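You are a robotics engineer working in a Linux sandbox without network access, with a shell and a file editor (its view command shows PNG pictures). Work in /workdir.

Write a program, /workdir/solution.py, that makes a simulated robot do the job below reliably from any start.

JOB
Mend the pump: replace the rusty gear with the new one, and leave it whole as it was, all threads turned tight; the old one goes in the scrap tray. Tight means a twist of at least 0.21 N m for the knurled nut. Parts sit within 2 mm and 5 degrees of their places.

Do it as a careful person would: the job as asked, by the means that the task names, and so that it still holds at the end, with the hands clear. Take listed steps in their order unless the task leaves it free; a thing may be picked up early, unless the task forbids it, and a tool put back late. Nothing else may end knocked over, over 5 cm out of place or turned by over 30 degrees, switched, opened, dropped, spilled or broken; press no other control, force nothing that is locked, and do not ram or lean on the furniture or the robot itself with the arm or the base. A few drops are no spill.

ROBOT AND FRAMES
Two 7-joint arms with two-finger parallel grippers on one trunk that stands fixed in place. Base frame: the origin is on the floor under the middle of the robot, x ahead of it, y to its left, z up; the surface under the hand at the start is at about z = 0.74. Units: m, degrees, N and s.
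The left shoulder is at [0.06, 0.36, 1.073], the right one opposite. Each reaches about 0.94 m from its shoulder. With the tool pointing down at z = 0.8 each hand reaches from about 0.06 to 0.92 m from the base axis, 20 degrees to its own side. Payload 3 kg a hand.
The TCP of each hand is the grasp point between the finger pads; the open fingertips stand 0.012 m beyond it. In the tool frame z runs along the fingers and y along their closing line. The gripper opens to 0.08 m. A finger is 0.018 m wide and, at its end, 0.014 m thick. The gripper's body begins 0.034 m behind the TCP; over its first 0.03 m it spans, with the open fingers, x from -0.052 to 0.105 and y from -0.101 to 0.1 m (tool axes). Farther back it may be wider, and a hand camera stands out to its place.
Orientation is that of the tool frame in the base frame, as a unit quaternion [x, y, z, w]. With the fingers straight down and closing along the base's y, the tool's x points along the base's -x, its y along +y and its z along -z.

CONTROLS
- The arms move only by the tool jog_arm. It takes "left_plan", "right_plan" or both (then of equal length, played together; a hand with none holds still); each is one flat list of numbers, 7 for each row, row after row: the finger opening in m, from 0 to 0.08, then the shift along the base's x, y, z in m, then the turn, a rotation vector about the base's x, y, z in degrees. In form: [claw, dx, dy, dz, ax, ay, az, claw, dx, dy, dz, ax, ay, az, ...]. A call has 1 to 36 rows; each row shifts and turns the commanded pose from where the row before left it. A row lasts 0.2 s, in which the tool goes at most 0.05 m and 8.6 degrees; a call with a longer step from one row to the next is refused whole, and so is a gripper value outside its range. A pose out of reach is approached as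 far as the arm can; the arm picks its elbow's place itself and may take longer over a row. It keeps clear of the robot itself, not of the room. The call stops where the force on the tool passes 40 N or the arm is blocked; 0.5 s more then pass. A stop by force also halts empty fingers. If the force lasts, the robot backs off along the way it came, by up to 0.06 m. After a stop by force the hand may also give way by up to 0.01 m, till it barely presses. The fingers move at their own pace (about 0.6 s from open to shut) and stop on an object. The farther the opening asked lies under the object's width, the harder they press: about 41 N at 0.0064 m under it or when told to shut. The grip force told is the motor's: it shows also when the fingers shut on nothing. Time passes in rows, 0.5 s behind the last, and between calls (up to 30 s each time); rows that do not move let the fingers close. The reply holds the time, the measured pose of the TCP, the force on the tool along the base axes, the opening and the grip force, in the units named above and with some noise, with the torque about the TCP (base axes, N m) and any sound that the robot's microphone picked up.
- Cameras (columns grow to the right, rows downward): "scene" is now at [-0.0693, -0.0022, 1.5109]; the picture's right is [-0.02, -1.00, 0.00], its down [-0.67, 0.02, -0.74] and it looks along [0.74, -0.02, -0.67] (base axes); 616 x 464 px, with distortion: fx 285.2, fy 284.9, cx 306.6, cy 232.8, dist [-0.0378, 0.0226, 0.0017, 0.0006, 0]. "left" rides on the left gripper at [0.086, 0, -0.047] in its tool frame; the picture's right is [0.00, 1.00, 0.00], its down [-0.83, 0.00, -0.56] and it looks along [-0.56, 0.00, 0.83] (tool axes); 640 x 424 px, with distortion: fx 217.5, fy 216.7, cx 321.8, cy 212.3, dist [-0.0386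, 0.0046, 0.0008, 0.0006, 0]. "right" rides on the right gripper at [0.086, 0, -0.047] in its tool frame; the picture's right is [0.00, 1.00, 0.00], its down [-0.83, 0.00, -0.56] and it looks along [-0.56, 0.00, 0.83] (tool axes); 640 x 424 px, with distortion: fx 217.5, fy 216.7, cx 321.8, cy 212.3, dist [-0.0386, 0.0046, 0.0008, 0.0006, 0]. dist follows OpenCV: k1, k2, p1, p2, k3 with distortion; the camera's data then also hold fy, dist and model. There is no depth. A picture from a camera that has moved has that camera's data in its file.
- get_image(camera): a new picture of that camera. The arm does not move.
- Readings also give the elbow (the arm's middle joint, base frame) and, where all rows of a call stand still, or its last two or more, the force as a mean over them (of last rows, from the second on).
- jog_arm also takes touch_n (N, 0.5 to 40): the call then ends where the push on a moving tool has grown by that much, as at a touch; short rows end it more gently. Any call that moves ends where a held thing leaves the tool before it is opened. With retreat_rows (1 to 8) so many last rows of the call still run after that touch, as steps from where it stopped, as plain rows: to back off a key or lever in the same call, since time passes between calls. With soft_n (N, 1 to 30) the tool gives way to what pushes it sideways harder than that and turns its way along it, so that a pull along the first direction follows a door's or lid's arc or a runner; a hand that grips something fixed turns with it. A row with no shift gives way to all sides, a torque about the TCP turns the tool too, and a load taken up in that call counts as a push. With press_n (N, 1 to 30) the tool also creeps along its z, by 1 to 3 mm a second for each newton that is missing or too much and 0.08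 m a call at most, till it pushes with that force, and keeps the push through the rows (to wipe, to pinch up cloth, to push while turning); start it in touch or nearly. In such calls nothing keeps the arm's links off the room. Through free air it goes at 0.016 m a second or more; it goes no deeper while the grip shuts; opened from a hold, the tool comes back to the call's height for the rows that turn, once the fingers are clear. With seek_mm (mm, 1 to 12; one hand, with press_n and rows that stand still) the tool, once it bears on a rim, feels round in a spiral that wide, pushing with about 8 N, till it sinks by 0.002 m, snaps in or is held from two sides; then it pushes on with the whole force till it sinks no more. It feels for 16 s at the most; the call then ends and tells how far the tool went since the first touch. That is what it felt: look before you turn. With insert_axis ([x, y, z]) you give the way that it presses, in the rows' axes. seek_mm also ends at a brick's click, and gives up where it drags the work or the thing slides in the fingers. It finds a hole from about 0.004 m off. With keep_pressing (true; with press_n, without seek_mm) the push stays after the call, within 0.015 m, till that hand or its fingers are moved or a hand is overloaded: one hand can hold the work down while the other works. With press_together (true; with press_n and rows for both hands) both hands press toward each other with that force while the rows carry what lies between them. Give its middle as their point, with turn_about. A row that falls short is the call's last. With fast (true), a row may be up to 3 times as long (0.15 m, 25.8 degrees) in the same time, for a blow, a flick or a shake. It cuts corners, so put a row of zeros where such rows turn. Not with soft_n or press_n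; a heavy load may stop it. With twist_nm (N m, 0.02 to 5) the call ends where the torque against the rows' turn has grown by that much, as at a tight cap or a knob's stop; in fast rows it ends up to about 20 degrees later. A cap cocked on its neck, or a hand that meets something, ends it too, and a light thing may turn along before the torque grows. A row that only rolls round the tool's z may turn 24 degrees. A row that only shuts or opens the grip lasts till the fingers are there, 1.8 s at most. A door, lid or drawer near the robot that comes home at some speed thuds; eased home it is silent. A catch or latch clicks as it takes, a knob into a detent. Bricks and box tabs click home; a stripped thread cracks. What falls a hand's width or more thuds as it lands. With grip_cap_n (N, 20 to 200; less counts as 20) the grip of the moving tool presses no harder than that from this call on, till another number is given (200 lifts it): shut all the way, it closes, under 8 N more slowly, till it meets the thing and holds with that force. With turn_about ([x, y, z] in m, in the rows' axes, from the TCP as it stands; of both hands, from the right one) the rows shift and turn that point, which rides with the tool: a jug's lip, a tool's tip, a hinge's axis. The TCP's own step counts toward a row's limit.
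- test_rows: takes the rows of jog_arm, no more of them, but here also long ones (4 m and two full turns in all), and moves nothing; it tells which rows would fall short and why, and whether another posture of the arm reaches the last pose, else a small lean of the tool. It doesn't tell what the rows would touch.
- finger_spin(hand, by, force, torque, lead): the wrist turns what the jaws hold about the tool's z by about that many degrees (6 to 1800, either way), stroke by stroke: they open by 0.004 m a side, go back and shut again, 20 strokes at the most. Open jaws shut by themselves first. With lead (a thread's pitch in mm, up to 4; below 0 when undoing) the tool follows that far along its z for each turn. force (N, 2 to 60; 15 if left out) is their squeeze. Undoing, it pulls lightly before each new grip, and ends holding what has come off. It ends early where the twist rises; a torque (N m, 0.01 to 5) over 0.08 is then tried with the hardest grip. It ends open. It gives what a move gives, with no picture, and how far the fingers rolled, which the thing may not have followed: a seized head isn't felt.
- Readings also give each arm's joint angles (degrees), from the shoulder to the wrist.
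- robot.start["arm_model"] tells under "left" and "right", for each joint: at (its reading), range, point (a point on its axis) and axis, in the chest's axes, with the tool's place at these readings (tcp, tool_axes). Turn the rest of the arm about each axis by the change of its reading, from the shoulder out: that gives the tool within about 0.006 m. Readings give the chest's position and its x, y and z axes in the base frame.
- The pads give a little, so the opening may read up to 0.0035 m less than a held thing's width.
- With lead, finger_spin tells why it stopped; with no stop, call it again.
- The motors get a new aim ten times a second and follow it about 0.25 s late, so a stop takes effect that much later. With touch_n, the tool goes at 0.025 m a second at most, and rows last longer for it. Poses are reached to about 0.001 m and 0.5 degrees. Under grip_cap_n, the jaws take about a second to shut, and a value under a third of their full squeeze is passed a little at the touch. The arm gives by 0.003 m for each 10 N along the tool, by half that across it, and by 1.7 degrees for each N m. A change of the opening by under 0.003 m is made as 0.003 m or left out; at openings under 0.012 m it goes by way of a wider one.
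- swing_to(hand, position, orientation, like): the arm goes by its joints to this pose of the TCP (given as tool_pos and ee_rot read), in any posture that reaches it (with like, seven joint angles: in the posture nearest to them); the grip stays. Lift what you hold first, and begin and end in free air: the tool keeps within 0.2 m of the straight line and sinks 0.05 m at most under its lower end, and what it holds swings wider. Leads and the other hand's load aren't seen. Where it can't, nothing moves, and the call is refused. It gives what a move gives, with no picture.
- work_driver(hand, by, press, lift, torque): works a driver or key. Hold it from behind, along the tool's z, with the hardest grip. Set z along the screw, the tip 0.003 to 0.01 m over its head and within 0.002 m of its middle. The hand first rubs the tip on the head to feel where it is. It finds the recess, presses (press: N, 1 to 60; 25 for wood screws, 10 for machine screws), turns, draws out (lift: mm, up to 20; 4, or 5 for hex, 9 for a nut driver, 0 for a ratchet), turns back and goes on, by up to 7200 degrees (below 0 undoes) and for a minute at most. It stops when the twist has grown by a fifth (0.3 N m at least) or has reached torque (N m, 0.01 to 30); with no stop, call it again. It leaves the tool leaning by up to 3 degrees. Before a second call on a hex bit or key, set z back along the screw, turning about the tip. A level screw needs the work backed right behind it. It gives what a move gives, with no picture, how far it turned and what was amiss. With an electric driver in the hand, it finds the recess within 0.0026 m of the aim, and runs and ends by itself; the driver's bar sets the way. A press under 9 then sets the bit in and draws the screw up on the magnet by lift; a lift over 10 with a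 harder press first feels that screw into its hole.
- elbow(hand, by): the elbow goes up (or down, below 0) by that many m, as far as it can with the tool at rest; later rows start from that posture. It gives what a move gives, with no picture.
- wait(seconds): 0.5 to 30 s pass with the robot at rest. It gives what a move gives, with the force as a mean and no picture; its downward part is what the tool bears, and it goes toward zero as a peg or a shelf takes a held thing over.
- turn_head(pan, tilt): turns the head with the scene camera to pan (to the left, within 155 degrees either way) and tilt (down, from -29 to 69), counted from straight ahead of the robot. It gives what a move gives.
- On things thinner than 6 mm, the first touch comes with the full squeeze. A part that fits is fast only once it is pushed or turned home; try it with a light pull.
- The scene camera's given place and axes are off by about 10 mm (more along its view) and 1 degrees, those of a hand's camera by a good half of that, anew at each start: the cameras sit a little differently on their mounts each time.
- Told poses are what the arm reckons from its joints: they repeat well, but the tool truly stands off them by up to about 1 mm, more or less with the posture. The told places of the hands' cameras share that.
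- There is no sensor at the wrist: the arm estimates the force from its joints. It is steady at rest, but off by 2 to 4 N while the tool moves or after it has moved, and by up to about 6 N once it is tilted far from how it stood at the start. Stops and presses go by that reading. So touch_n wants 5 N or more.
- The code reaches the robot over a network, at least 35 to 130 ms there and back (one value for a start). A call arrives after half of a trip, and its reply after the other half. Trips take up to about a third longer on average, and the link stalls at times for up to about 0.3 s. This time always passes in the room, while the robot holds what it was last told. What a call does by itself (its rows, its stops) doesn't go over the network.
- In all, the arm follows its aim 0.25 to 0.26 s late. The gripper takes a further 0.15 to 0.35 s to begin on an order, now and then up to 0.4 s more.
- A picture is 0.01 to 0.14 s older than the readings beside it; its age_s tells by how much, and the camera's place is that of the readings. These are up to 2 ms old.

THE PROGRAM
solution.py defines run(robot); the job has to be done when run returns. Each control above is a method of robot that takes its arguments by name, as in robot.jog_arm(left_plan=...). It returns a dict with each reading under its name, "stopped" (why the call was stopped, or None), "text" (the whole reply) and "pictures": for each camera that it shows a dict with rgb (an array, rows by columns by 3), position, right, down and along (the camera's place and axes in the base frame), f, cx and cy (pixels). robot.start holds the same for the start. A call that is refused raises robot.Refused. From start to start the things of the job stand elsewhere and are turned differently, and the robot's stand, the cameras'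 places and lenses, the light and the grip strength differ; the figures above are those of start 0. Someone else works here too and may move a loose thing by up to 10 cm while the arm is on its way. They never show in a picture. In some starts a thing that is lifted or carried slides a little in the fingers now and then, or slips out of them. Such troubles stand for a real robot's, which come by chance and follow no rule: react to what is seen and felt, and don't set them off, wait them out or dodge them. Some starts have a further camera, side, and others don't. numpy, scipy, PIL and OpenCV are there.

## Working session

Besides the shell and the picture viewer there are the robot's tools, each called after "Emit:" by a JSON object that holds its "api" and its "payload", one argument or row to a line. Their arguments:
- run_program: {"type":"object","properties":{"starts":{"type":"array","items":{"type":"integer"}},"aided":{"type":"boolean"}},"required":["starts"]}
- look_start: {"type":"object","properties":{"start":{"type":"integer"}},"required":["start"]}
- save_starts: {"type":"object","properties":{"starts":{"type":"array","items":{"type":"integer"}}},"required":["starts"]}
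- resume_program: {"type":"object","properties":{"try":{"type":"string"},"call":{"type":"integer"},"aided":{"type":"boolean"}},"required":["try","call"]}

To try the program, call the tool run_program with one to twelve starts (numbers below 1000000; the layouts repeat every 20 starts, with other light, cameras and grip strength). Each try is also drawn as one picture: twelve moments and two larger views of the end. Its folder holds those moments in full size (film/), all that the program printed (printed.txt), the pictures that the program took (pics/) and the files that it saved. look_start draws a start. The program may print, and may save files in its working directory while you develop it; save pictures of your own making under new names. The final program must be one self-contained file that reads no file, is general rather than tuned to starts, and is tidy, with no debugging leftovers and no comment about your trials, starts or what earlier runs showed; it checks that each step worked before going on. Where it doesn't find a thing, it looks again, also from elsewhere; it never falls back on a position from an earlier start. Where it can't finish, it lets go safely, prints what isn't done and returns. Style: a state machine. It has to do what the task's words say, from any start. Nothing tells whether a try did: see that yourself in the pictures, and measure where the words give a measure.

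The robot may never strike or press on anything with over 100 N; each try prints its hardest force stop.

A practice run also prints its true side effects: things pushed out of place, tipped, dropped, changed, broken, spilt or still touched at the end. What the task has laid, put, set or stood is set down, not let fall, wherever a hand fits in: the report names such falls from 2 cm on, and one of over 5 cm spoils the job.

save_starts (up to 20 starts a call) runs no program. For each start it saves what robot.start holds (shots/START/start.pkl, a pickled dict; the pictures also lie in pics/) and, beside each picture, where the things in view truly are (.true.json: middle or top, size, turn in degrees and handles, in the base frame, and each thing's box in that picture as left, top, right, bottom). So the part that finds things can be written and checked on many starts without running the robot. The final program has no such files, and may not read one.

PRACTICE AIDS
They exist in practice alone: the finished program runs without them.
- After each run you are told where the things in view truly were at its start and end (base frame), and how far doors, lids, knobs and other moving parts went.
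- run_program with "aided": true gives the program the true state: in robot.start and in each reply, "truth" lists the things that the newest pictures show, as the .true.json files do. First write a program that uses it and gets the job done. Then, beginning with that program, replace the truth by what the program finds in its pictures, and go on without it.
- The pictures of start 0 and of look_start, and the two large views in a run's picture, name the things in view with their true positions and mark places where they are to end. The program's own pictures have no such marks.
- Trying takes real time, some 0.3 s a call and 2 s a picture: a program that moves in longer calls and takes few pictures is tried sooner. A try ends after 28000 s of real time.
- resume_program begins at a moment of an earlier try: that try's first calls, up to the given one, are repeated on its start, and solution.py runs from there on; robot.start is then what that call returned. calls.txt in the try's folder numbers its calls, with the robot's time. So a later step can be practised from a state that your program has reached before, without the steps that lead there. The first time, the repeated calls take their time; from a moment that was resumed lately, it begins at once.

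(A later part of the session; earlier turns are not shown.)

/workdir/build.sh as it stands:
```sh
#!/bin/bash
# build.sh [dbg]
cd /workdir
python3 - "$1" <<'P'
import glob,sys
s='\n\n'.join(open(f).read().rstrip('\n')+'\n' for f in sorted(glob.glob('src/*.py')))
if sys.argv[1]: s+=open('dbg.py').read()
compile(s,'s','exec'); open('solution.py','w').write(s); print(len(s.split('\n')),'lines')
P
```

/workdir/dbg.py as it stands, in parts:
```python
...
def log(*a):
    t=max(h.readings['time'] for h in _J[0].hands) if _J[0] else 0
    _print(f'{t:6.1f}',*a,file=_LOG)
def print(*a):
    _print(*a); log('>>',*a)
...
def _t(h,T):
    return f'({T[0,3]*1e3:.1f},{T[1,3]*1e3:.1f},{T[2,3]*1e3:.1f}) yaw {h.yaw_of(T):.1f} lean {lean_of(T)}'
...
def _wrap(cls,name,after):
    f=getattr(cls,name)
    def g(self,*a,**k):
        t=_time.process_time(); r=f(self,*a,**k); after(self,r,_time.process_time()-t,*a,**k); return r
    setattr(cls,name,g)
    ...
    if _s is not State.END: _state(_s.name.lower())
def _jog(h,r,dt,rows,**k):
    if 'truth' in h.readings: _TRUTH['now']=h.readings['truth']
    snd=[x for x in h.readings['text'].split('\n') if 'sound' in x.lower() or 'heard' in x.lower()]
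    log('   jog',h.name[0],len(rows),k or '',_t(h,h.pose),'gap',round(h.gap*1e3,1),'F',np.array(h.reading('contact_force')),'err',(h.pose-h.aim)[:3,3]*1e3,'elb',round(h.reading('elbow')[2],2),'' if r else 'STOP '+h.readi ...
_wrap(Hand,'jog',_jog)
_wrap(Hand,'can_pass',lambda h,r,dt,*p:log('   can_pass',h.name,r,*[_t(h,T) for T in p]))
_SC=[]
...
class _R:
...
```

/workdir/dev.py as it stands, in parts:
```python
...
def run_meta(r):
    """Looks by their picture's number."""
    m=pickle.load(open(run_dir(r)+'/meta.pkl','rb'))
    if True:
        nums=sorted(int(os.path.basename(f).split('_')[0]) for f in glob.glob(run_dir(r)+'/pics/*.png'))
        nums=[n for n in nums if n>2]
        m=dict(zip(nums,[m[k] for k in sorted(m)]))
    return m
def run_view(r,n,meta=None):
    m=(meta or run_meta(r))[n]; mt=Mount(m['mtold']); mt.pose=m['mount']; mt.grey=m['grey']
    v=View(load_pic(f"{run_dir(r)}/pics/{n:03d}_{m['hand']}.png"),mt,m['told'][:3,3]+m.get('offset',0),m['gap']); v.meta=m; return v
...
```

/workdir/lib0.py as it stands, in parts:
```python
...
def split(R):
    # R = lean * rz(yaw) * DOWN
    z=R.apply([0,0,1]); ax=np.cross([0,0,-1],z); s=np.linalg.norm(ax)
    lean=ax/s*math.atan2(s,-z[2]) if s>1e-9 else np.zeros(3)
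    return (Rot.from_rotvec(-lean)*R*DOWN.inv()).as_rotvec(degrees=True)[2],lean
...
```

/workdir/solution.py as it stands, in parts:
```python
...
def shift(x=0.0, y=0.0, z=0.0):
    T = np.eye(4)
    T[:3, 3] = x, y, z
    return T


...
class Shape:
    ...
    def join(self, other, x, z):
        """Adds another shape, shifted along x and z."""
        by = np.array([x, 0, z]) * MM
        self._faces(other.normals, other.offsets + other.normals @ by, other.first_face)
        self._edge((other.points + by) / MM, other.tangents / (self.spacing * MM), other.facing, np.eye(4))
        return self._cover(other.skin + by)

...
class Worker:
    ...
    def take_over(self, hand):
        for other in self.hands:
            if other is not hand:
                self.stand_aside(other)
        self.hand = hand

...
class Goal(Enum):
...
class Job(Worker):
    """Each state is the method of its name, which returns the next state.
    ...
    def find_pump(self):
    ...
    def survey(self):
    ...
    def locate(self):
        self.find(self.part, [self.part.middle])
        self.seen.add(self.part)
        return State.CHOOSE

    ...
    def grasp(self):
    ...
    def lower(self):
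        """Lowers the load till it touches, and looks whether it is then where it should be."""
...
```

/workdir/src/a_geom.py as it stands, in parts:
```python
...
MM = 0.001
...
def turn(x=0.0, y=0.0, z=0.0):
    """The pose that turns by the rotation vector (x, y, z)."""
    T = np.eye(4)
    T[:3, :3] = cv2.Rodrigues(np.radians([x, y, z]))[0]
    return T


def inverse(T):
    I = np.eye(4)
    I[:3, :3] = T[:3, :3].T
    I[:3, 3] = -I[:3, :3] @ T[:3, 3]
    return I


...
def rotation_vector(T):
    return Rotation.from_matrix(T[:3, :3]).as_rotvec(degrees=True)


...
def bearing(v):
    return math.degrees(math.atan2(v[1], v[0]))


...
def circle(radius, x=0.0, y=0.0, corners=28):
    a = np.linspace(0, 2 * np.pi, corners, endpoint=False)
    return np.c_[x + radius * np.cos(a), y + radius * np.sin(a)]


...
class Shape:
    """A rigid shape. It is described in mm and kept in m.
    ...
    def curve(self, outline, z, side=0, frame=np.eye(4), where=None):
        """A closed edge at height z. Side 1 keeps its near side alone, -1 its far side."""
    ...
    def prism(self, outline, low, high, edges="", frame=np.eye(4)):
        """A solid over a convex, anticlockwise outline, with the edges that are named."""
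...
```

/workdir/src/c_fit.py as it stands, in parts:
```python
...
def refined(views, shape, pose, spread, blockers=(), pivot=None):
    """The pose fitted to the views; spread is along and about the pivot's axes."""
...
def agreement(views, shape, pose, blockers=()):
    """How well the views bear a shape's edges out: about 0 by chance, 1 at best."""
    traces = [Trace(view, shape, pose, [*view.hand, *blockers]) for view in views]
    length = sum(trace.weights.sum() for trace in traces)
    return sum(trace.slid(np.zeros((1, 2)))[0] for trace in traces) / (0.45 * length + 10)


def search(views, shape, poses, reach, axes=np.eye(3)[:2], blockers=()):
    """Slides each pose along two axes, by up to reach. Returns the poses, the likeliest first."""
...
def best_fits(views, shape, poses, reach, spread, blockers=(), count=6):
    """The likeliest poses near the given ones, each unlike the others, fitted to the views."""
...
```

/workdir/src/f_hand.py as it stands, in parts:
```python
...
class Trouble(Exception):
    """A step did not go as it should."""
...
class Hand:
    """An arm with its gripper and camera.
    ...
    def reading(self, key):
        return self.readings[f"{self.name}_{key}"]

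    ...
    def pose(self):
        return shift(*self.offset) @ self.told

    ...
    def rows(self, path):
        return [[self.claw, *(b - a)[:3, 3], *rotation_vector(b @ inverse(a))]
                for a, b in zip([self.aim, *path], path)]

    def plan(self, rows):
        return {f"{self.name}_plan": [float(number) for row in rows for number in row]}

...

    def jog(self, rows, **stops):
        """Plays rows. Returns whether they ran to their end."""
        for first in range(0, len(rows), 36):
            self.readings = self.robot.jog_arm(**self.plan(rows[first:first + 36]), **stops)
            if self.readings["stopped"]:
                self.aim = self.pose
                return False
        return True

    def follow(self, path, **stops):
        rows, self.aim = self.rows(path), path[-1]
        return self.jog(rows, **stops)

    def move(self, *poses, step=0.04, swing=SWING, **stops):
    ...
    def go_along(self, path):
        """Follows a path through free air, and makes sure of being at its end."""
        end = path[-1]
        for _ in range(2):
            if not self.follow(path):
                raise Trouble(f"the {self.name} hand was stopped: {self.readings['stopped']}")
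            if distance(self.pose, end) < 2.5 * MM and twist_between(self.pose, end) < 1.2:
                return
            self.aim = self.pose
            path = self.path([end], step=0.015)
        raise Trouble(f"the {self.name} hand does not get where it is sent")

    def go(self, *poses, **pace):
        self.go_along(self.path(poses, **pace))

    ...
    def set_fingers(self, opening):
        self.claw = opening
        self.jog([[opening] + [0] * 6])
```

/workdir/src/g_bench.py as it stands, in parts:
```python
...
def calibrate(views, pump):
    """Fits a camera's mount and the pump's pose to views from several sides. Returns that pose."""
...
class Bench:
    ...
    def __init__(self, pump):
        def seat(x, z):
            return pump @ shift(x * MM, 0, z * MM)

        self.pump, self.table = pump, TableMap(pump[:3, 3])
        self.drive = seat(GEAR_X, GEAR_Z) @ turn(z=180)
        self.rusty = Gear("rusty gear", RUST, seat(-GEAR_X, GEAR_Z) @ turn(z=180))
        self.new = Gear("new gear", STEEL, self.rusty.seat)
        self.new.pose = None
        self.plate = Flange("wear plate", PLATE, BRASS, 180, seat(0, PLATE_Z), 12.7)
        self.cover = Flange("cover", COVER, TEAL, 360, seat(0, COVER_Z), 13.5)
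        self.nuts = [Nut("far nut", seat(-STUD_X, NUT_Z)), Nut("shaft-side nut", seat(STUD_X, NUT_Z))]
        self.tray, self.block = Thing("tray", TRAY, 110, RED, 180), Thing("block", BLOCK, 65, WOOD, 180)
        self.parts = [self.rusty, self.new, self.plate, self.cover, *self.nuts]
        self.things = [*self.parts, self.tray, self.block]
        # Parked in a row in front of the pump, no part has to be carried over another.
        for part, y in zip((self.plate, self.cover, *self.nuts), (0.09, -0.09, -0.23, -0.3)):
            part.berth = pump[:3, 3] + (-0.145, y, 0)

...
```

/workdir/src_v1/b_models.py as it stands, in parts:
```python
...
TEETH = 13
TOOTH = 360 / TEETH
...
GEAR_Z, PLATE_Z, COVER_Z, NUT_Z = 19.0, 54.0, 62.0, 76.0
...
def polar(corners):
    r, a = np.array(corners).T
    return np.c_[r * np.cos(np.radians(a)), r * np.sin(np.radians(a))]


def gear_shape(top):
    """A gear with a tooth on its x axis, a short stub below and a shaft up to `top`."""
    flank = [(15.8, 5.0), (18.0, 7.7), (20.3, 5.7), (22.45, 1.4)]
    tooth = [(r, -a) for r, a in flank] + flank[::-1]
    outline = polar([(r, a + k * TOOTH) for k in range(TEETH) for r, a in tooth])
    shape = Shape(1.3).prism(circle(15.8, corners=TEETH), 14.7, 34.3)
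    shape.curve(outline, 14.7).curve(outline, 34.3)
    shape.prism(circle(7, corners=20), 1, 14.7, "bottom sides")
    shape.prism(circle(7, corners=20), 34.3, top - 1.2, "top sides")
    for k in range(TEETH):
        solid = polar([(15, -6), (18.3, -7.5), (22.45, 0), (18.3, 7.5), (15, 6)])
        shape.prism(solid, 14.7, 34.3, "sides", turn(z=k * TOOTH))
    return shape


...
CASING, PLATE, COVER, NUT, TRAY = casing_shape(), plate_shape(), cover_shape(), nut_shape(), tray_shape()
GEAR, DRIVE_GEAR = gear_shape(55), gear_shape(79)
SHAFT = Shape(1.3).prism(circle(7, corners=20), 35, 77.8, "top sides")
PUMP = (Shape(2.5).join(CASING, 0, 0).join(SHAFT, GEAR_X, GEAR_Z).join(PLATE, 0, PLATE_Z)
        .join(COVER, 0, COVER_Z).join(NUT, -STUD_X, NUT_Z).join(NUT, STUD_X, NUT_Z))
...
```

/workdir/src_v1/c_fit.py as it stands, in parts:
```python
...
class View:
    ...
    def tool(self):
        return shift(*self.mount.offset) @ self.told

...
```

View /tmp/v.png

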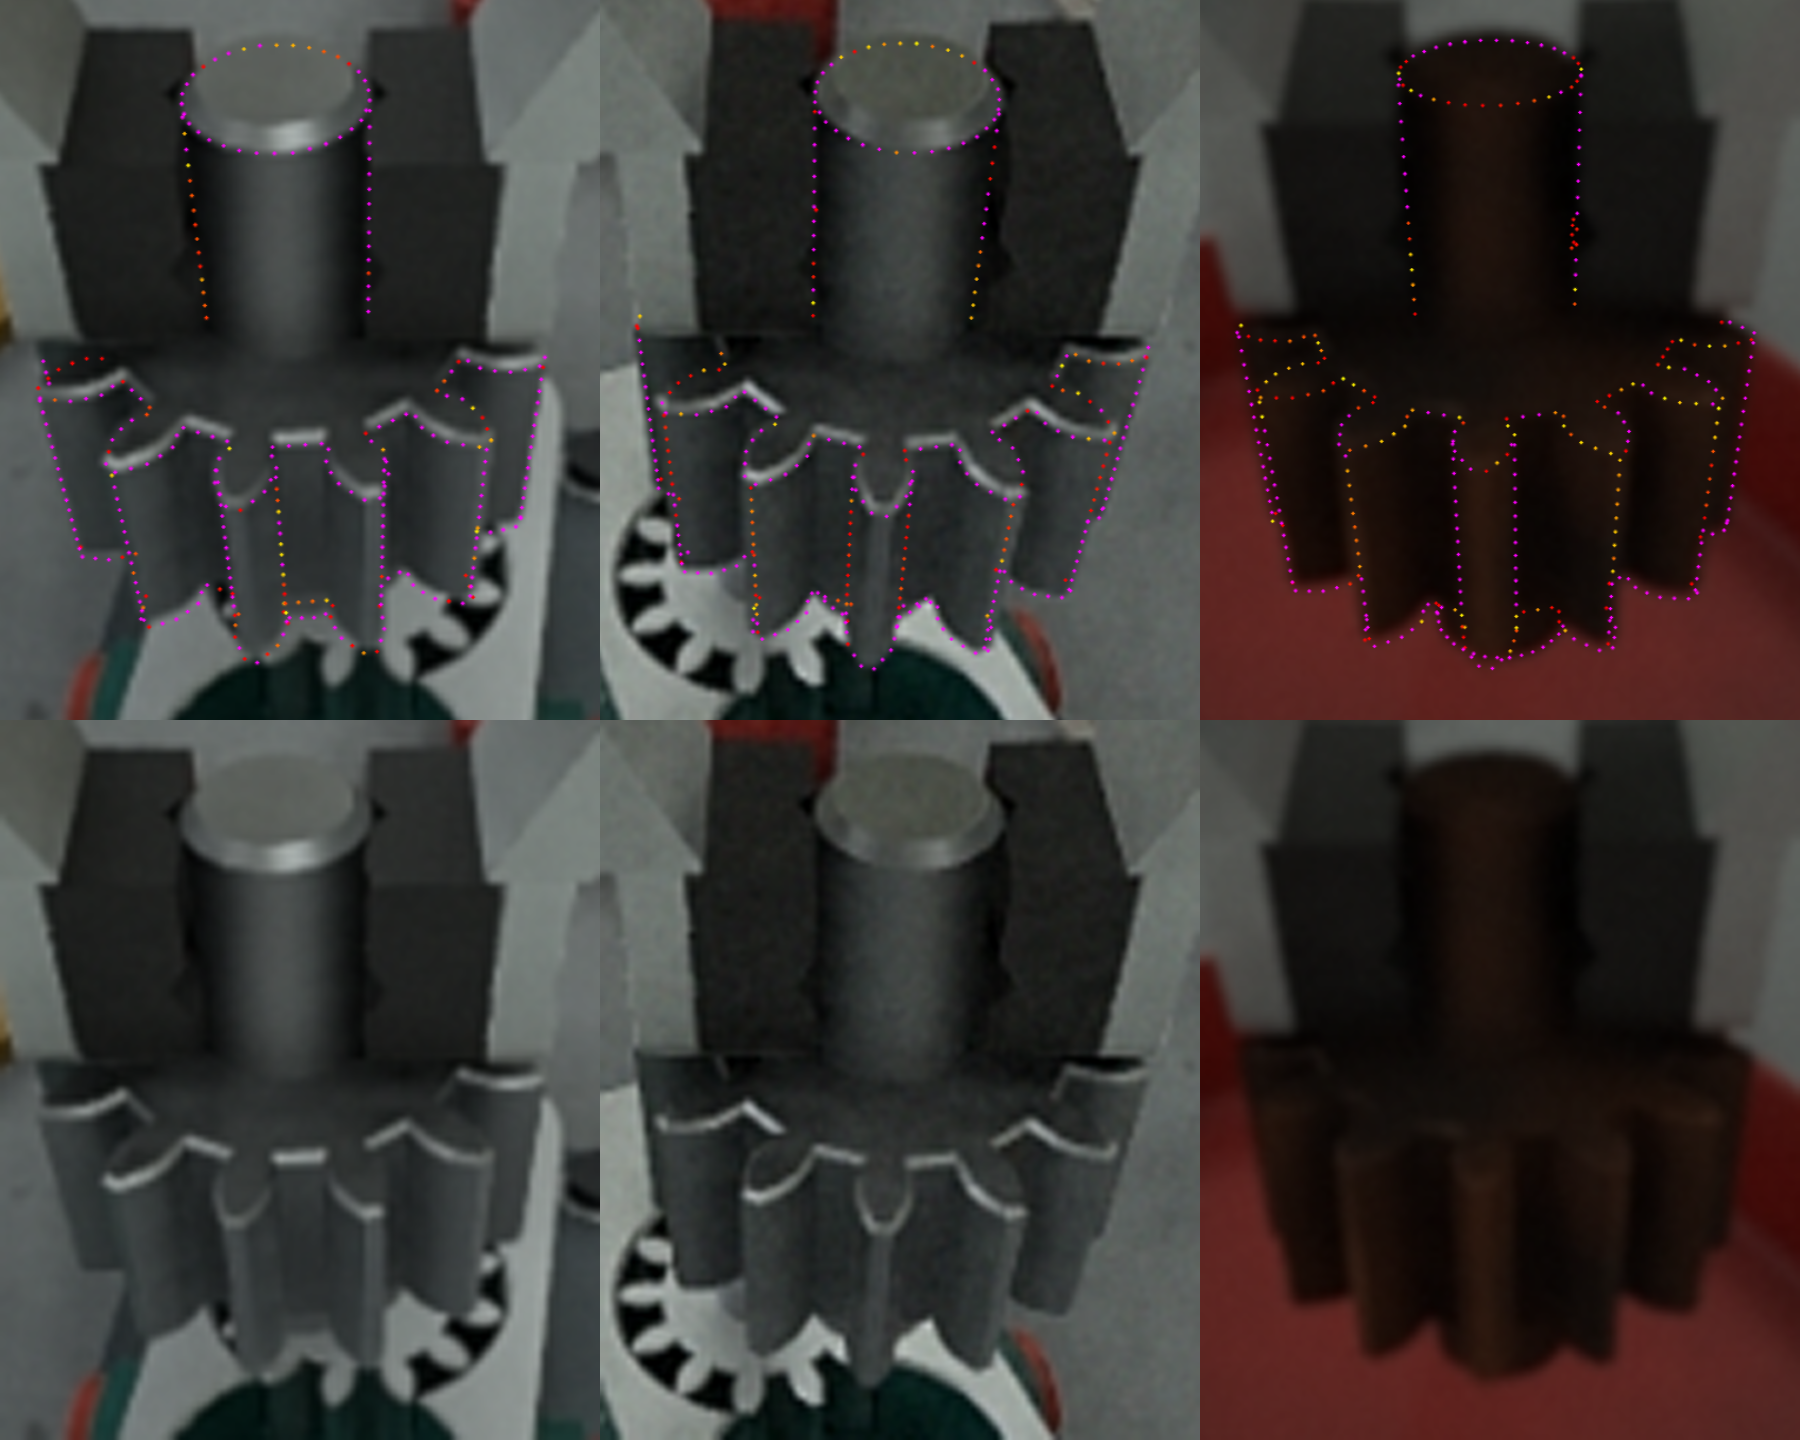

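```bash
cd /workdir && cat > t_g.py <<'E'
from dev import *
np.set_printoptions(precision=1,suppress=True,linewidth=190)
def gs(top=55,zt=34.3,zb=14.7,cz=1.2,both=False,teeth=0):
    flank = [(15.8, 5.0), (18.0, 7.7), (20.3, 5.7), (22.45, 1.4)]
    def outl(flank):
        tooth = [(r, -a) for r, a in flank] + flank[::-1]
        return polar([(r, a + k * TOOTH) for k in range(TEETH) for r, a in tooth])
    outline=outl(flank); inner=outl([(15.3,3.2),(17.9,6.1),(20.1,4.3),(21.9,0.6)])
    shape = Shape(1.3).prism(circle(15.8, corners=TEETH), zb, zt)
    shape.curve(outline, zb)
    if teeth==0: shape.curve(outline, zt)
    if teeth==1: shape.curve(outline, zt,1).curve(inner,35,-1)
    if teeth==2: shape.curve(outline, zt,1).curve(inner,35)
    shape.prism(circle(7, corners=20), 1, zb, "bottom sides")
    shape.prism(circle(7, corners=20), zt, top - cz, "sides").curve(circle(7),top-cz,1).curve(circle(7-cz),top,0 if both else -1)
    for k in range(TEETH):
        solid = polar([(15, -6), (18.3, -7.5), (22.45, 0), (18.3, 7.5), (15, 6)])
        shape.prism(solid, zb, zt, "sides", turn(z=k * TOOTH))
    return shape
D=[]
for r in ('015_start9','015_start4','015_start3','015_start5'):
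    M=run_meta(r)
    for name in ('new gear','rusty gear'):
        n=[k for k in M if M[k]['load']==name][0]
        v=run_view(r,n,M); D.append((v,M[n]['grip']))
for label,G in (('old',GEAR),('shaft',gs()),('both',gs(both=True)),('t1',gs(teeth=1,both=True)),('t2',gs(teeth=2,both=True))):
    out=[]
    for v,g in D:
        p0=refined([v],G,v.tool@g,[MM,.5*MM,MM,.1,.05,2],(),v.tool); p=refined([v],G,p0,[MM,.5*MM,MM,.1,4,2],(),v.tool)
        n0=inverse(v.tool)@p0; n=inverse(v.tool)@p
        out.append([*((n0-g)[[0,2],3]*1e3),agreement([v],G,p0)*10,rotation_vector(n@inverse(g))[1],agreement([v],G,p)*10])
    out=np.array(out); print(label,'dx',out[:,0],'dz',out[:,1],'tilt',out[:,3],'agr',out[:,2].mean().round(2),out[:,4].mean().round(2))
E
python3 t_g.py
```

```text
old dx [0.3 0.5 0.9 0.6 0.7 0.3 0.2 0.2] dz [-0.1 -0.6 -0.4 -0.9 -0.3 -0.6  0.1 -1. ] tilt [-0.8 -1.  -1.1 -1.  -1.7 -2.  -0.9  0.8] agr 4.96 5.16
shaft dx [0.4 0.1 0.9 0.3 0.8 0.5 0.2 0.2] dz [-0.2 -0.2 -0.5 -0.5 -0.4  0.2  0.1 -0.1] tilt [-0.7 -0.6 -0.4  0.1  0.1 -0.3 -0.8 -0.2] agr 5.17 5.21
both dx [0.5 0.1 0.9 0.3 0.8 0.5 0.2 0.2] dz [-0.3 -0.1 -0.5 -0.5 -0.4  0.2  0.1 -0.1] tilt [-0.6 -0.6 -0.5  0.1  0.2 -0.3 -0.8 -0.2] agr 5.12 5.17
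t1 dx [0.5 0.1 0.9 0.4 0.8 0.5 0.2 0.3] dz [-0.3 -0.1 -0.5 -0.4 -0.4  0.2  0.1 -0.1] tilt [-0.6 -0.5 -0.4  0.1  0.2 -0.4 -0.8 -0.2] agr 5.05 5.08
t2 dx [0.2 0.2 0.7 0.3 0.6 0.4 0.  0.2] dz [-0.2 -0.2 -0.4 -0.4 -0.3  0.2  0.2 -0.1] tilt [-0.6 -0.5 -0.3  0.1 -0.4 -0.3 -0.7 -0.1] agr 4.7 4.76
```

```bash
cd /workdir && cat > ed.py <<'E'
def sub(f,a,b,n=1):
    s=open('src/'+f).read(); assert a in s,(f,a); open('src/'+f,'w').write(s.replace(a,b,n))
def cut(f,a,b,new):
    s=open('src/'+f).read(); i=s.index(a); j=s.index(b,i) if b else len(s); open('src/'+f,'w').write(s[:i]+new+s[j:])
E
python3 - <<'E'
from ed import *
sub('b_models.py','''def gear_shape(top):''','''def with_shaft(shape, top):
    shape.prism(circle(7, corners=20), 34.3, top - 1.2, "sides")
    return shape.curve(circle(7), top - 1.2, 1).curve(circle(5.8), top, -1)


def gear_shape(top):''')
sub('b_models.py','''    shape.prism(circle(7, corners=20), 34.3, top - 1.2, "top sides")
    for k''','''    for k''')
sub('b_models.py','''turn(z=k * TOOTH))
    return shape
''','''turn(z=k * TOOTH))
    return with_shaft(shape, top)
''')
sub('b_models.py','''GEAR, DRIVE_GEAR = gear_shape(55), gear_shape(79)
SHAFT = Shape(1.3).prism(circle(7, corners=20), 35, 77.8, "top sides")
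''','''GEAR, DRIVE_GEAR, SHAFT = gear_shape(55), gear_shape(79), with_shaft(Shape(1.3), 79)
''')
sub('g_bench.py','seat(0, PLATE_Z), 12.7)','seat(0, PLATE_Z), 13.6)')
sub('g_bench.py','seat(0, COVER_Z), 13.5)','seat(0, COVER_Z), 15.5)')
cut('f_hand.py','    def jog(self','    def follow','''    def jog(self, rows, **stops):
        """Plays rows. Returns whether they ran to their end, and not to one of the stops."""
        for first in range(0, len(rows), 36):
            self.readings = self.robot.jog_arm(**self.plan(rows[first:first + 36]), **stops)
            why = self.readings["stopped"]
            if why:
                self.aim = self.pose
                if "asked" in why:
                    return False
                raise Trouble(f"the {self.name} hand {why}")
        return True

''')
sub('f_hand.py','''            if not self.follow(path):
                raise Trouble(f"the {self.name} hand was stopped: {self.readings['stopped']}")
''','''            self.follow(path)
''')
s=open('dbg.py').read()
a=s.index('def _jog(');b=s.index("_wrap(Hand,'can_pass'")
s=s[:a]+'''_jog0=Hand.jog
def _jog(h,rows,**k):
    try: return _jog0(h,rows,**k)
    finally:
        snd=[x for x in h.readings['text'].split('\\n') if 'sound' in x.lower() or 'heard' in x.lower()]; st=h.readings['stopped']
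        log('   jog',h.name[0],len(rows),k or '',_t(h,h.pose),'gap',round(h.gap*1e3,1),'F',np.array(h.reading('contact_force')),'err',(h.pose-h.aim)[:3,3]*1e3,'elb',round(h.reading('elbow')[2],2),'STOP '+st[:110] if st else '',*snd)
Hand.jog=_jog
'''+s[b:]
open('dbg.py','w').write(s)
E
./build.sh dbg; cat >> solution.py <<'E'

def run(robot):
    j=Job(_R(robot)); j.find_pump(); j.survey(); b=j.bench; j.part=b.nuts[0]; j.goal=Goal.TABLE; j.locate(); j.plan(); j.grasp(); h=j.hand
    base=h.aim; op=j.grasp_used.opening
    for cap in (None,150,45,20):
        res=[]
        for k in range(14):
            kw={'grip_cap_n':cap} if cap else {}
            def fingers_to(x):
                h.claw=x; t=h.readings['time']
                try: h.jog([[x]+[0]*6],**kw); s='.'
                except Trouble as e: s='S'+str(e).split('limit at ')[-1][:3]
                return s,h.readings['time']-t
            s0,_=fingers_to(op)
            h.aim=h.pose; h.go(base@shift(y=(1.3,-1.3)[k%2]*MM))
            s,dt=fingers_to(0.0); res.append((s0+s,dt,h.reading('gripper_force'),h.gap*1e3))
        _print(cap,''.join(r[0] for r in res),np.mean([r[1:] for r in res],0))
    h.set_fingers(op); j.take_over(None)
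E
```

```text
1926 lines
```

Emit:
{"api": "run_program", "payload": {
  "starts": [4,9],
  "aided": true
}}

```text
start 4: the program ran to its end; ended at 308 s after 211 calls; force stops 4, the hardest at 52 N; side effects: none; picture: runs/016_start4/film.png
truly, at the start (base frame, m): drive gear middle [0.68, -0.131, 0.798], turned -90.0 degrees; new gear middle [0.688, -0.491, 0.767], turned 124.0 degrees; wear plate middle [0.68, -0.15, 0.798], turned -90.0 degrees; pump cover middle [0.68, -0.15, 0.813], turned -90.0 degrees; knurled nut middle [0.68, -0.092, 0.832], turned -90.0 degrees; knurled nut middle [0.68, -0.208, 0.832], turned -90.0 degrees; scrap top [0.73, 0.15, 0.744], turned -90.0 degrees; gear block middle [0.74, -0.39, 0.752], turned -90.0 degrees; scrap tray middle [0.73, 0.15, 0.755], turned -90.0 degrees; gear pump leaflet middle [0.951, -0.132, 0.873], turned -92.0 degrees
truly, at the end (base frame, m): drive gear middle [0.68, -0.131, 0.798], turned -90.0 degrees; new gear middle [0.688, -0.491, 0.767], turned 124.0 degrees; wear plate middle [0.68, -0.15, 0.798], turned -90.0 degrees; pump cover middle [0.68, -0.15, 0.813], turned -90.0 degrees; knurled nut middle [0.68, -0.092, 0.832], turned -90.0 degrees; knurled nut middle [0.68, -0.208, 0.832], turned -86.0 degrees; scrap top [0.73, 0.15, 0.744], turned -90.0 degrees
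The right hand takes the far nut to the table.
None .............S52 .............. [ 1.1 49.  27.8]
150 ...................S40 ........ [ 1.1 49.  27.8]
45 .........S40 .................. [ 1.1 49.  27.8]
20 .......S40 .................... [ 1.6 18.1 27.9]

start 9: the program ran to its end; ended at 321 s after 212 calls; force stops 3, the hardest at 40 N; side effects: none; picture: runs/016_start9/film.png
truly, at the start (base frame, m): drive gear middle [0.63, -0.181, 0.798], turned -90.0 degrees; new gear middle [0.74, -0.299, 0.767], turned -57.0 degrees; wear plate middle [0.63, -0.2, 0.798], turned -90.0 degrees; pump cover middle [0.63, -0.2, 0.813], turned -90.0 degrees; knurled nut middle [0.63, -0.142, 0.832], turned -90.0 degrees; knurled nut middle [0.63, -0.258, 0.832], turned -90.0 degrees; scrap top [0.68, 0.1, 0.744], turned -90.0 degrees; scrap tray middle [0.68, 0.1, 0.755], turned -90.0 degrees; gear block middle [0.69, -0.44, 0.752], turned -90.0 degrees
truly, at the end (base frame, m): drive gear middle [0.63, -0.181, 0.798], turned -90.0 degrees; new gear middle [0.74, -0.299, 0.767], turned -57.0 degrees; wear plate middle [0.63, -0.2, 0.798], turned -90.0 degrees; pump cover middle [0.63, -0.2, 0.813], turned -90.0 degrees; knurled nut middle [0.63, -0.142, 0.832], turned -90.0 degrees; knurled nut middle [0.63, -0.258, 0.832], turned -85.0 degrees; scrap top [0.68, 0.1, 0.744], turned -90.0 degrees; gear block middle [0.69, -0.44, 0.752], turned -90.0 degrees
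The right hand takes the far nut to the table.
None ............................ [ 1.2 47.1 27.5]
150 .........................S40 .. [ 1.2 47.  27.5]
45 .......S40 .................... [ 1.2 43.6 27.8]
20 .....................S40 ...... [ 1.7 17.2 27.6]
```

```bash
cd /workdir && ./build.sh dbg; cat >> solution.py <<'E'

def run(robot):
    j=Job(_R(robot)); j.find_pump(); j.survey(); b=j.bench; j.part=b.nuts[0]; j.goal=Goal.TABLE; j.locate(); j.plan(); j.grasp(); h=j.hand
    base=h.aim; op=j.grasp_used.opening; rng=np.random.default_rng(0); Z=[0]*6
    res={}
    for k in range(60):
        h.claw=op
        try: h.jog([[op]+Z])
        except Trouble: pass
        h.aim=h.pose; h.go(base@shift(y=rng.uniform(-.8,.8)*MM)@turn(z=rng.uniform(-10,10)))
        for name,steps in (('plain',[0]),('touch',[.0275,0]),('near',[.0305,0]),('cap',[0,0])):
            try:
                h.jog([[op]+Z])
                for i,x in enumerate(steps): h.jog([[x]+Z],**({'grip_cap_n':(20,200)[i]} if name=='cap' else {'grip_cap_n':200}))
            except Trouble as e: res.setdefault(name,[]).append((i,str(e).split('limit at ')[-1][:3]))
    _print(res)
    h.set_fingers(op); j.take_over(None)
E
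```

```text
1926 lines
```

Emit:
{"api": "run_program", "payload": {
  "starts": [4,6,11],
  "aided": true
}}

```text
start 4: the program ran to its end; ended at 1076 s after 825 calls; force stops 3, the hardest at 44 N; side effects: none; picture: runs/017_start4/film.png
truly, at the start (base frame, m): drive gear middle [0.68, -0.131, 0.798], turned -90.0 degrees; new gear middle [0.688, -0.491, 0.767], turned 124.0 degrees; wear plate middle [0.68, -0.15, 0.798], turned -90.0 degrees; pump cover middle [0.68, -0.15, 0.813], turned -90.0 degrees; knurled nut middle [0.68, -0.092, 0.832], turned -90.0 degrees; knurled nut middle [0.68, -0.208, 0.832], turned -90.0 degrees; scrap top [0.73, 0.15, 0.744], turned -90.0 degrees; gear block middle [0.74, -0.39, 0.752], turned -90.0 degrees; scrap tray middle [0.73, 0.15, 0.755], turned -90.0 degrees; gear pump leaflet middle [0.951, -0.132, 0.873], turned -92.0 degrees
truly, at the end (base frame, m): drive gear middle [0.68, -0.131, 0.798], turned -90.0 degrees; new gear middle [0.688, -0.491, 0.767], turned 124.0 degrees; wear plate middle [0.68, -0.15, 0.798], turned -90.0 degrees; pump cover middle [0.68, -0.15, 0.813], turned -90.0 degrees; knurled nut middle [0.68, -0.092, 0.832], turned -90.0 degrees; knurled nut middle [0.68, -0.208, 0.832], turned -87.0 degrees; scrap top [0.73, 0.15, 0.744], turned -90.0 degrees
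The right hand takes the far nut to the table.
{'plain': [(0, '44 '), (0, '40 '), (0, '40 ')]}

start 6: the program ran to its end; ended at 1055 s after 824 calls; force stops 6, the hardest at 40 N; side effects: none; picture: runs/017_start6/film.png
truly, at the start (base frame, m): drive gear middle [0.73, -0.081, 0.798], turned -90.0 degrees; new gear middle [0.627, -0.111, 0.767], turned 17.0 degrees; wear plate middle [0.73, -0.1, 0.798], turned -90.0 degrees; pump cover middle [0.73, -0.1, 0.813], turned -90.0 degrees; knurled nut middle [0.73, -0.042, 0.832], turned -90.0 degrees; knurled nut middle [0.73, -0.158, 0.832], turned -90.0 degrees; scrap top [0.78, 0.2, 0.744], turned -90.0 degrees; scrap tray middle [0.78, 0.2, 0.755], turned -90.0 degrees; gear block middle [0.79, -0.34, 0.752], turned -90.0 degrees
truly, at the end (base frame, m): drive gear middle [0.73, -0.081, 0.798], turned -90.0 degrees; new gear middle [0.627, -0.111, 0.767], turned 17.0 degrees; wear plate middle [0.73, -0.1, 0.798], turned -90.0 degrees; pump cover middle [0.73, -0.1, 0.813], turned -90.0 degrees; knurled nut middle [0.73, -0.042, 0.832], turned -90.0 degrees; knurled nut middle [0.73, -0.158, 0.832], turned -75.0 degrees; scrap top [0.78, 0.2, 0.744], turned -90.0 degrees
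The right hand takes the far nut to the table.
{'plain': [(0, '40 '), (0, '40 '), (0, '40 '), (0, '40 ')], 'near': [(1, '40 '), (1, '40 ')]}

start 11: the program crashed; ended at 55 s after 22 calls; force stops 0; side effects: none; picture: runs/017_start11/film.png
truly, at the start (base frame, m): drive gear middle [0.63, -0.081, 0.798], turned -90.0 degrees; new gear middle [0.777, -0.342, 0.767], turned -131.0 degrees; wear plate middle [0.63, -0.1, 0.798], turned -90.0 degrees; pump cover middle [0.63, -0.1, 0.813], turned -90.0 degrees; knurled nut middle [0.63, -0.042, 0.832], turned -90.0 degrees; knurled nut middle [0.63, -0.158, 0.832], turned -90.0 degrees; scrap top [0.68, 0.2, 0.744], turned -90.0 degrees; gear block middle [0.69, -0.34, 0.752], turned -90.0 degrees; scrap tray middle [0.68, 0.2, 0.755], turned -90.0 degrees
truly, at the end (base frame, m): drive gear middle [0.63, -0.081, 0.798], turned -90.0 degrees; new gear middle [0.777, -0.342, 0.767], turned -131.0 degrees; wear plate middle [0.63, -0.1, 0.798], turned -90.0 degrees; pump cover middle [0.63, -0.1, 0.813], turned -90.0 degrees; knurled nut middle [0.63, -0.042, 0.832], turned -90.0 degrees; knurled nut middle [0.63, -0.158, 0.832], turned -90.0 degrees; scrap top [0.68, 0.2, 0.744], turned -90.0 degrees; gear block middle [0.69, -0.34, 0.752], turned -90.0 degrees; scrap tray middle [0.68, 0.2, 0.755], turned -90.0 degrees; gear pump leaflet middle [0.964, -0.13, 0.873], turned -93.0 degrees
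Traceback (most recent call last):
  File "solution.py", line 1928, in run
    j=Job(_R(robot)); j.find_pump(); j.survey(); b=j.bench; j.part=b.nuts[0]; j.goal=Goal.TABLE; j.locate(); j.plan(); j.grasp(); h=j.hand
                                     ~~~~~~~~^^
  File "solution.py", line 1878, in g
    return f(self)
  File "solution.py", line 1521, in survey
    views, bench = self.measure(), self.bench
                   ~~~~~~~~~~~~^^
  File "solution.py", line 1872, in g
    t=_time.process_time(); r=f(self,*a,**k); after(self,r,_time.process_time()-t,*a,**k); return r
                              ~^^^^^^^^^^^^^
  File "solution.py", line 1376, in measure
    raise Trouble("the pump does not show from close by")
<run_path>.Trouble: the pump does not show from close by
```

```bash
cd /workdir && cat > t_x.py <<'E'
from dev import *
np.set_printoptions(precision=1,suppress=True,linewidth=190)
r='017_start11'; M=run_meta(r); ks=list(M); print(ks)
for grp in (ks[-7:-4],ks[-3:]):
    V=[run_view(r,n,M) for n in grp]; pump=M[grp[0]]['pump']; m=V[0].mount
    for v in V: v.mount=m
    print(pump[:3,3]*1e3,bearing(pump[:3,0]),(m.pose-m.told)[:3,3]*1e3)
    poses = [pump @ turn(z=a + b) for a in (0, 180) for b in (-4, -2, 0, 2, 4)]
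    found = best_fits(V, PUMP, poses, .02, [0.01, 0.01, 0.002, 0.01, 0.01, 4], count=3)
    for p in found:
        print(p[:3,3]*1e3,bearing(p[:3,0]),agreement(V,PUMP,p)); 
    for p in found:
        m0=m.pose; q=calibrate(V,p); print(' cal',q[:3,3]*1e3,round(bearing(q[:3,0]),1),round(agreement(V,PUMP,q),2),(m.pose-m.told)[:3,3]*1e3,rotation_vector(m.pose@inverse(m.told))); m.pose=m0
E
python3 t_x.py
```

```text
[3, 4, 8, 11, 14, 16, 20, 23, 26, 28]
[ 626.  -100.4  741.4] 89.69854333811764 [-0.8  0.8 -1. ]
[ 630.1 -100.5  738.8] 89.96820709461645 0.4793591824131641
[ 630.1 -100.7  738.8] -90.17237210191455 0.41450238699463865
 cal [ 629.5 -100.7  739.6] 89.6 0.59 [-0.4  1.8 -0.1] [ 0.  -0.7  0.6]
 cal [ 629.5 -100.7  739.6] -90.4 0.55 [-0.4  1.8 -0.1] [ 0.  -0.7  0.6]
[ 626.  -100.4  741.4] 89.69854333811764 [ 1.2 -0.9 -0.6]
[ 632.  -100.1  742. ] 90.19198459034175 0.28136297117726033
[ 632.  -100.1  742. ] -89.8603484384266 0.2439652983352417
 cal [630.2 -99.7 740.4] 90.4 0.52 [ 1.7 -1.4  0.4] [ 0.  -0.8 -0.3]
 cal [630.3 -99.7 740.3] -89.6 0.47 [ 1.7 -1.3  0.5] [ 0.  -0.8 -0.3]
```

```bash
cd /workdir && cat runs/01[45]_start*/log.txt | grep -a 'identify\|confirm' | python3 -c "
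import sys,re,collections
d=collections.defaultdict(list)
for l in sys.stdin:
    m=re.search(r'(identify|confirm) (.*?) (True|False)',l); s=[float(x) for x in re.findall(r'(-?\d\.\d\d)/',l)]
    if s: d[m[1][0],m[2][-9:],m[3][0]].append(max(s))
for k in sorted(d): v=sorted(d[k]); print(k,len(v),v[:4],v[len(v)//2])
"; grep -a 'identify\|>> Tr' runs/014_start2/log.txt | sed -n 8,20p | cut -c1-200
```

```text
('c', '-side nut', 'T') 7 [0.64, 0.66, 0.68, 0.79] 0.79
('c', 'cover', 'T') 6 [0.58, 0.62, 0.62, 0.63] 0.63
('c', 'ear plate', 'T') 7 [0.7, 0.71, 0.77, 0.78] 0.78
('c', 'far nut', 'T') 6 [0.76, 0.76, 0.77, 0.78] 0.78
('c', 'new gear', 'T') 8 [0.62, 0.63, 0.65, 0.65] 0.65
('c', 'tray', 'T') 5 [0.41, 0.48, 0.5, 0.52] 0.5
('c', 'usty gear', 'T') 5 [0.61, 0.64, 0.66, 0.72] 0.66
('i', '-side nut', 'T') 13 [0.65, 0.69, 0.71, 0.72] 0.76
('i', 'block', 'T') 5 [0.65, 0.7, 0.72, 0.74] 0.72
('i', 'cover', 'T') 12 [0.55, 0.55, 0.56, 0.58] 0.61
('i', 'ear plate', 'F') 10 [0.01, 0.07, 0.08, 0.08] 0.09
('i', 'ear plate', 'T') 62 [0.35, 0.71, 0.71, 0.71] 0.78
('i', 'far nut', 'T') 12 [0.68, 0.73, 0.75, 0.76] 0.79
('i', 'new gear', 'T') 18 [0.61, 0.62, 0.63, 0.63] 0.68
('i', 'tray', 'T') 5 [0.51, 0.52, 0.52, 0.53] 0.52
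('i', 'usty gear', 'T') 10 [0.59, 0.59, 0.63, 0.65] 0.68
 432.9   identify cover True (629.8,-99.3,802.1) tilt 0.2 yaw 89.8 0.55/0.55@0 0.1s  | truth-est [ 0.2 -0.7  0.6] tilt 0 yaw -90.0 seat-miss [-0.2  0.1 -0. ]
 475.6   identify cover True (510.1,100.7,739.8) tilt 0.2 yaw 89.6 0.62/0.62@0 0.1s  | truth-est [ 0.9 -0.7  0.8] tilt 0 yaw -90.0 
 488.2   identify wear plate True (629.4,-98.9,794.2) tilt 0.6 yaw 90.0 0.82/0.82@1 0.1s  | truth-est [ 0.6 -1.1 -0.3] tilt 0 yaw -90.0 seat-miss [-0.6  0.5  0.2]
 505.8 >> Trouble in CARRY: the right hand was stopped: stopped in row 7 (right hand): the held thing left the tool; the commanded pose is now the measured one
 521.4   identify wear plate False [ 567.5 -230.2  847.4] 0.01/0.05@1 0.00/0.09@2 0.00/0.03@1 0.00/0.03@0 0.01/0.05@0 0.00/0.02@0 1.2s  
 536.7   identify wear plate True (442.3,-184.4,740.0) tilt 0.6 yaw 120.9 0.35/0.35@1 0.09/0.09@3 0.14/0.14@2 0.06/0.06@0 0.08/0.08@1 0.10/0.10@0 1.8s  | truth-est [  8.7 -13.6  -0.1] tilt 180 yaw -59
 549.9   identify rusty gear True (629.7,-119.8,758.5) tilt 0.3 yaw -90.4 0.66/0.66@0 0.2s  | truth-est [ 0.1 -0.1  1.1] tilt 0 yaw -90.0 seat-miss [-0.3 -0.8 -0.6]
 600.9   identify rusty gear True (662.3,170.8,743.6) tilt 0.3 yaw -165.3 0.63/0.63@0 0.2s  | truth-est [-0.2  0.5  0. ] tilt 0 yaw -165.0 
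 610.9   identify new gear True (570.3,-303.4,739.9) tilt 0.6 yaw 26.1 0.62/0.62@1 0.2s  | truth-est [-0.2  1.1 -0.3] tilt 0 yaw 82.0 
 630.0 >> Trouble in CARRY: the right hand was stopped: stopped in row 4 (right hand): the held thing left the tool; the commanded pose is now the measured one
 645.7   identify new gear True (570.6,-303.6,739.2) tilt 0.3 yaw 29.3 0.03/0.03@1 0.64/0.64@0 0.59/0.59@180 0.31/0.31@42 0.19/0.19@127 0.19/0.19@42 0.19/0.19@42 2.6s  | truth-est [-0.6  0.4  0.4] til
 698.0 >> Trouble in LOWER: the new gear does not show in the fingers
 731.7   identify new gear True (549.5,-400.1,740.1) tilt 0.6 yaw 15.7 0.64/0.64@1 0.2s  | truth-est [-0.4  1.1 -0.5] tilt 0 yaw 71.0 
```

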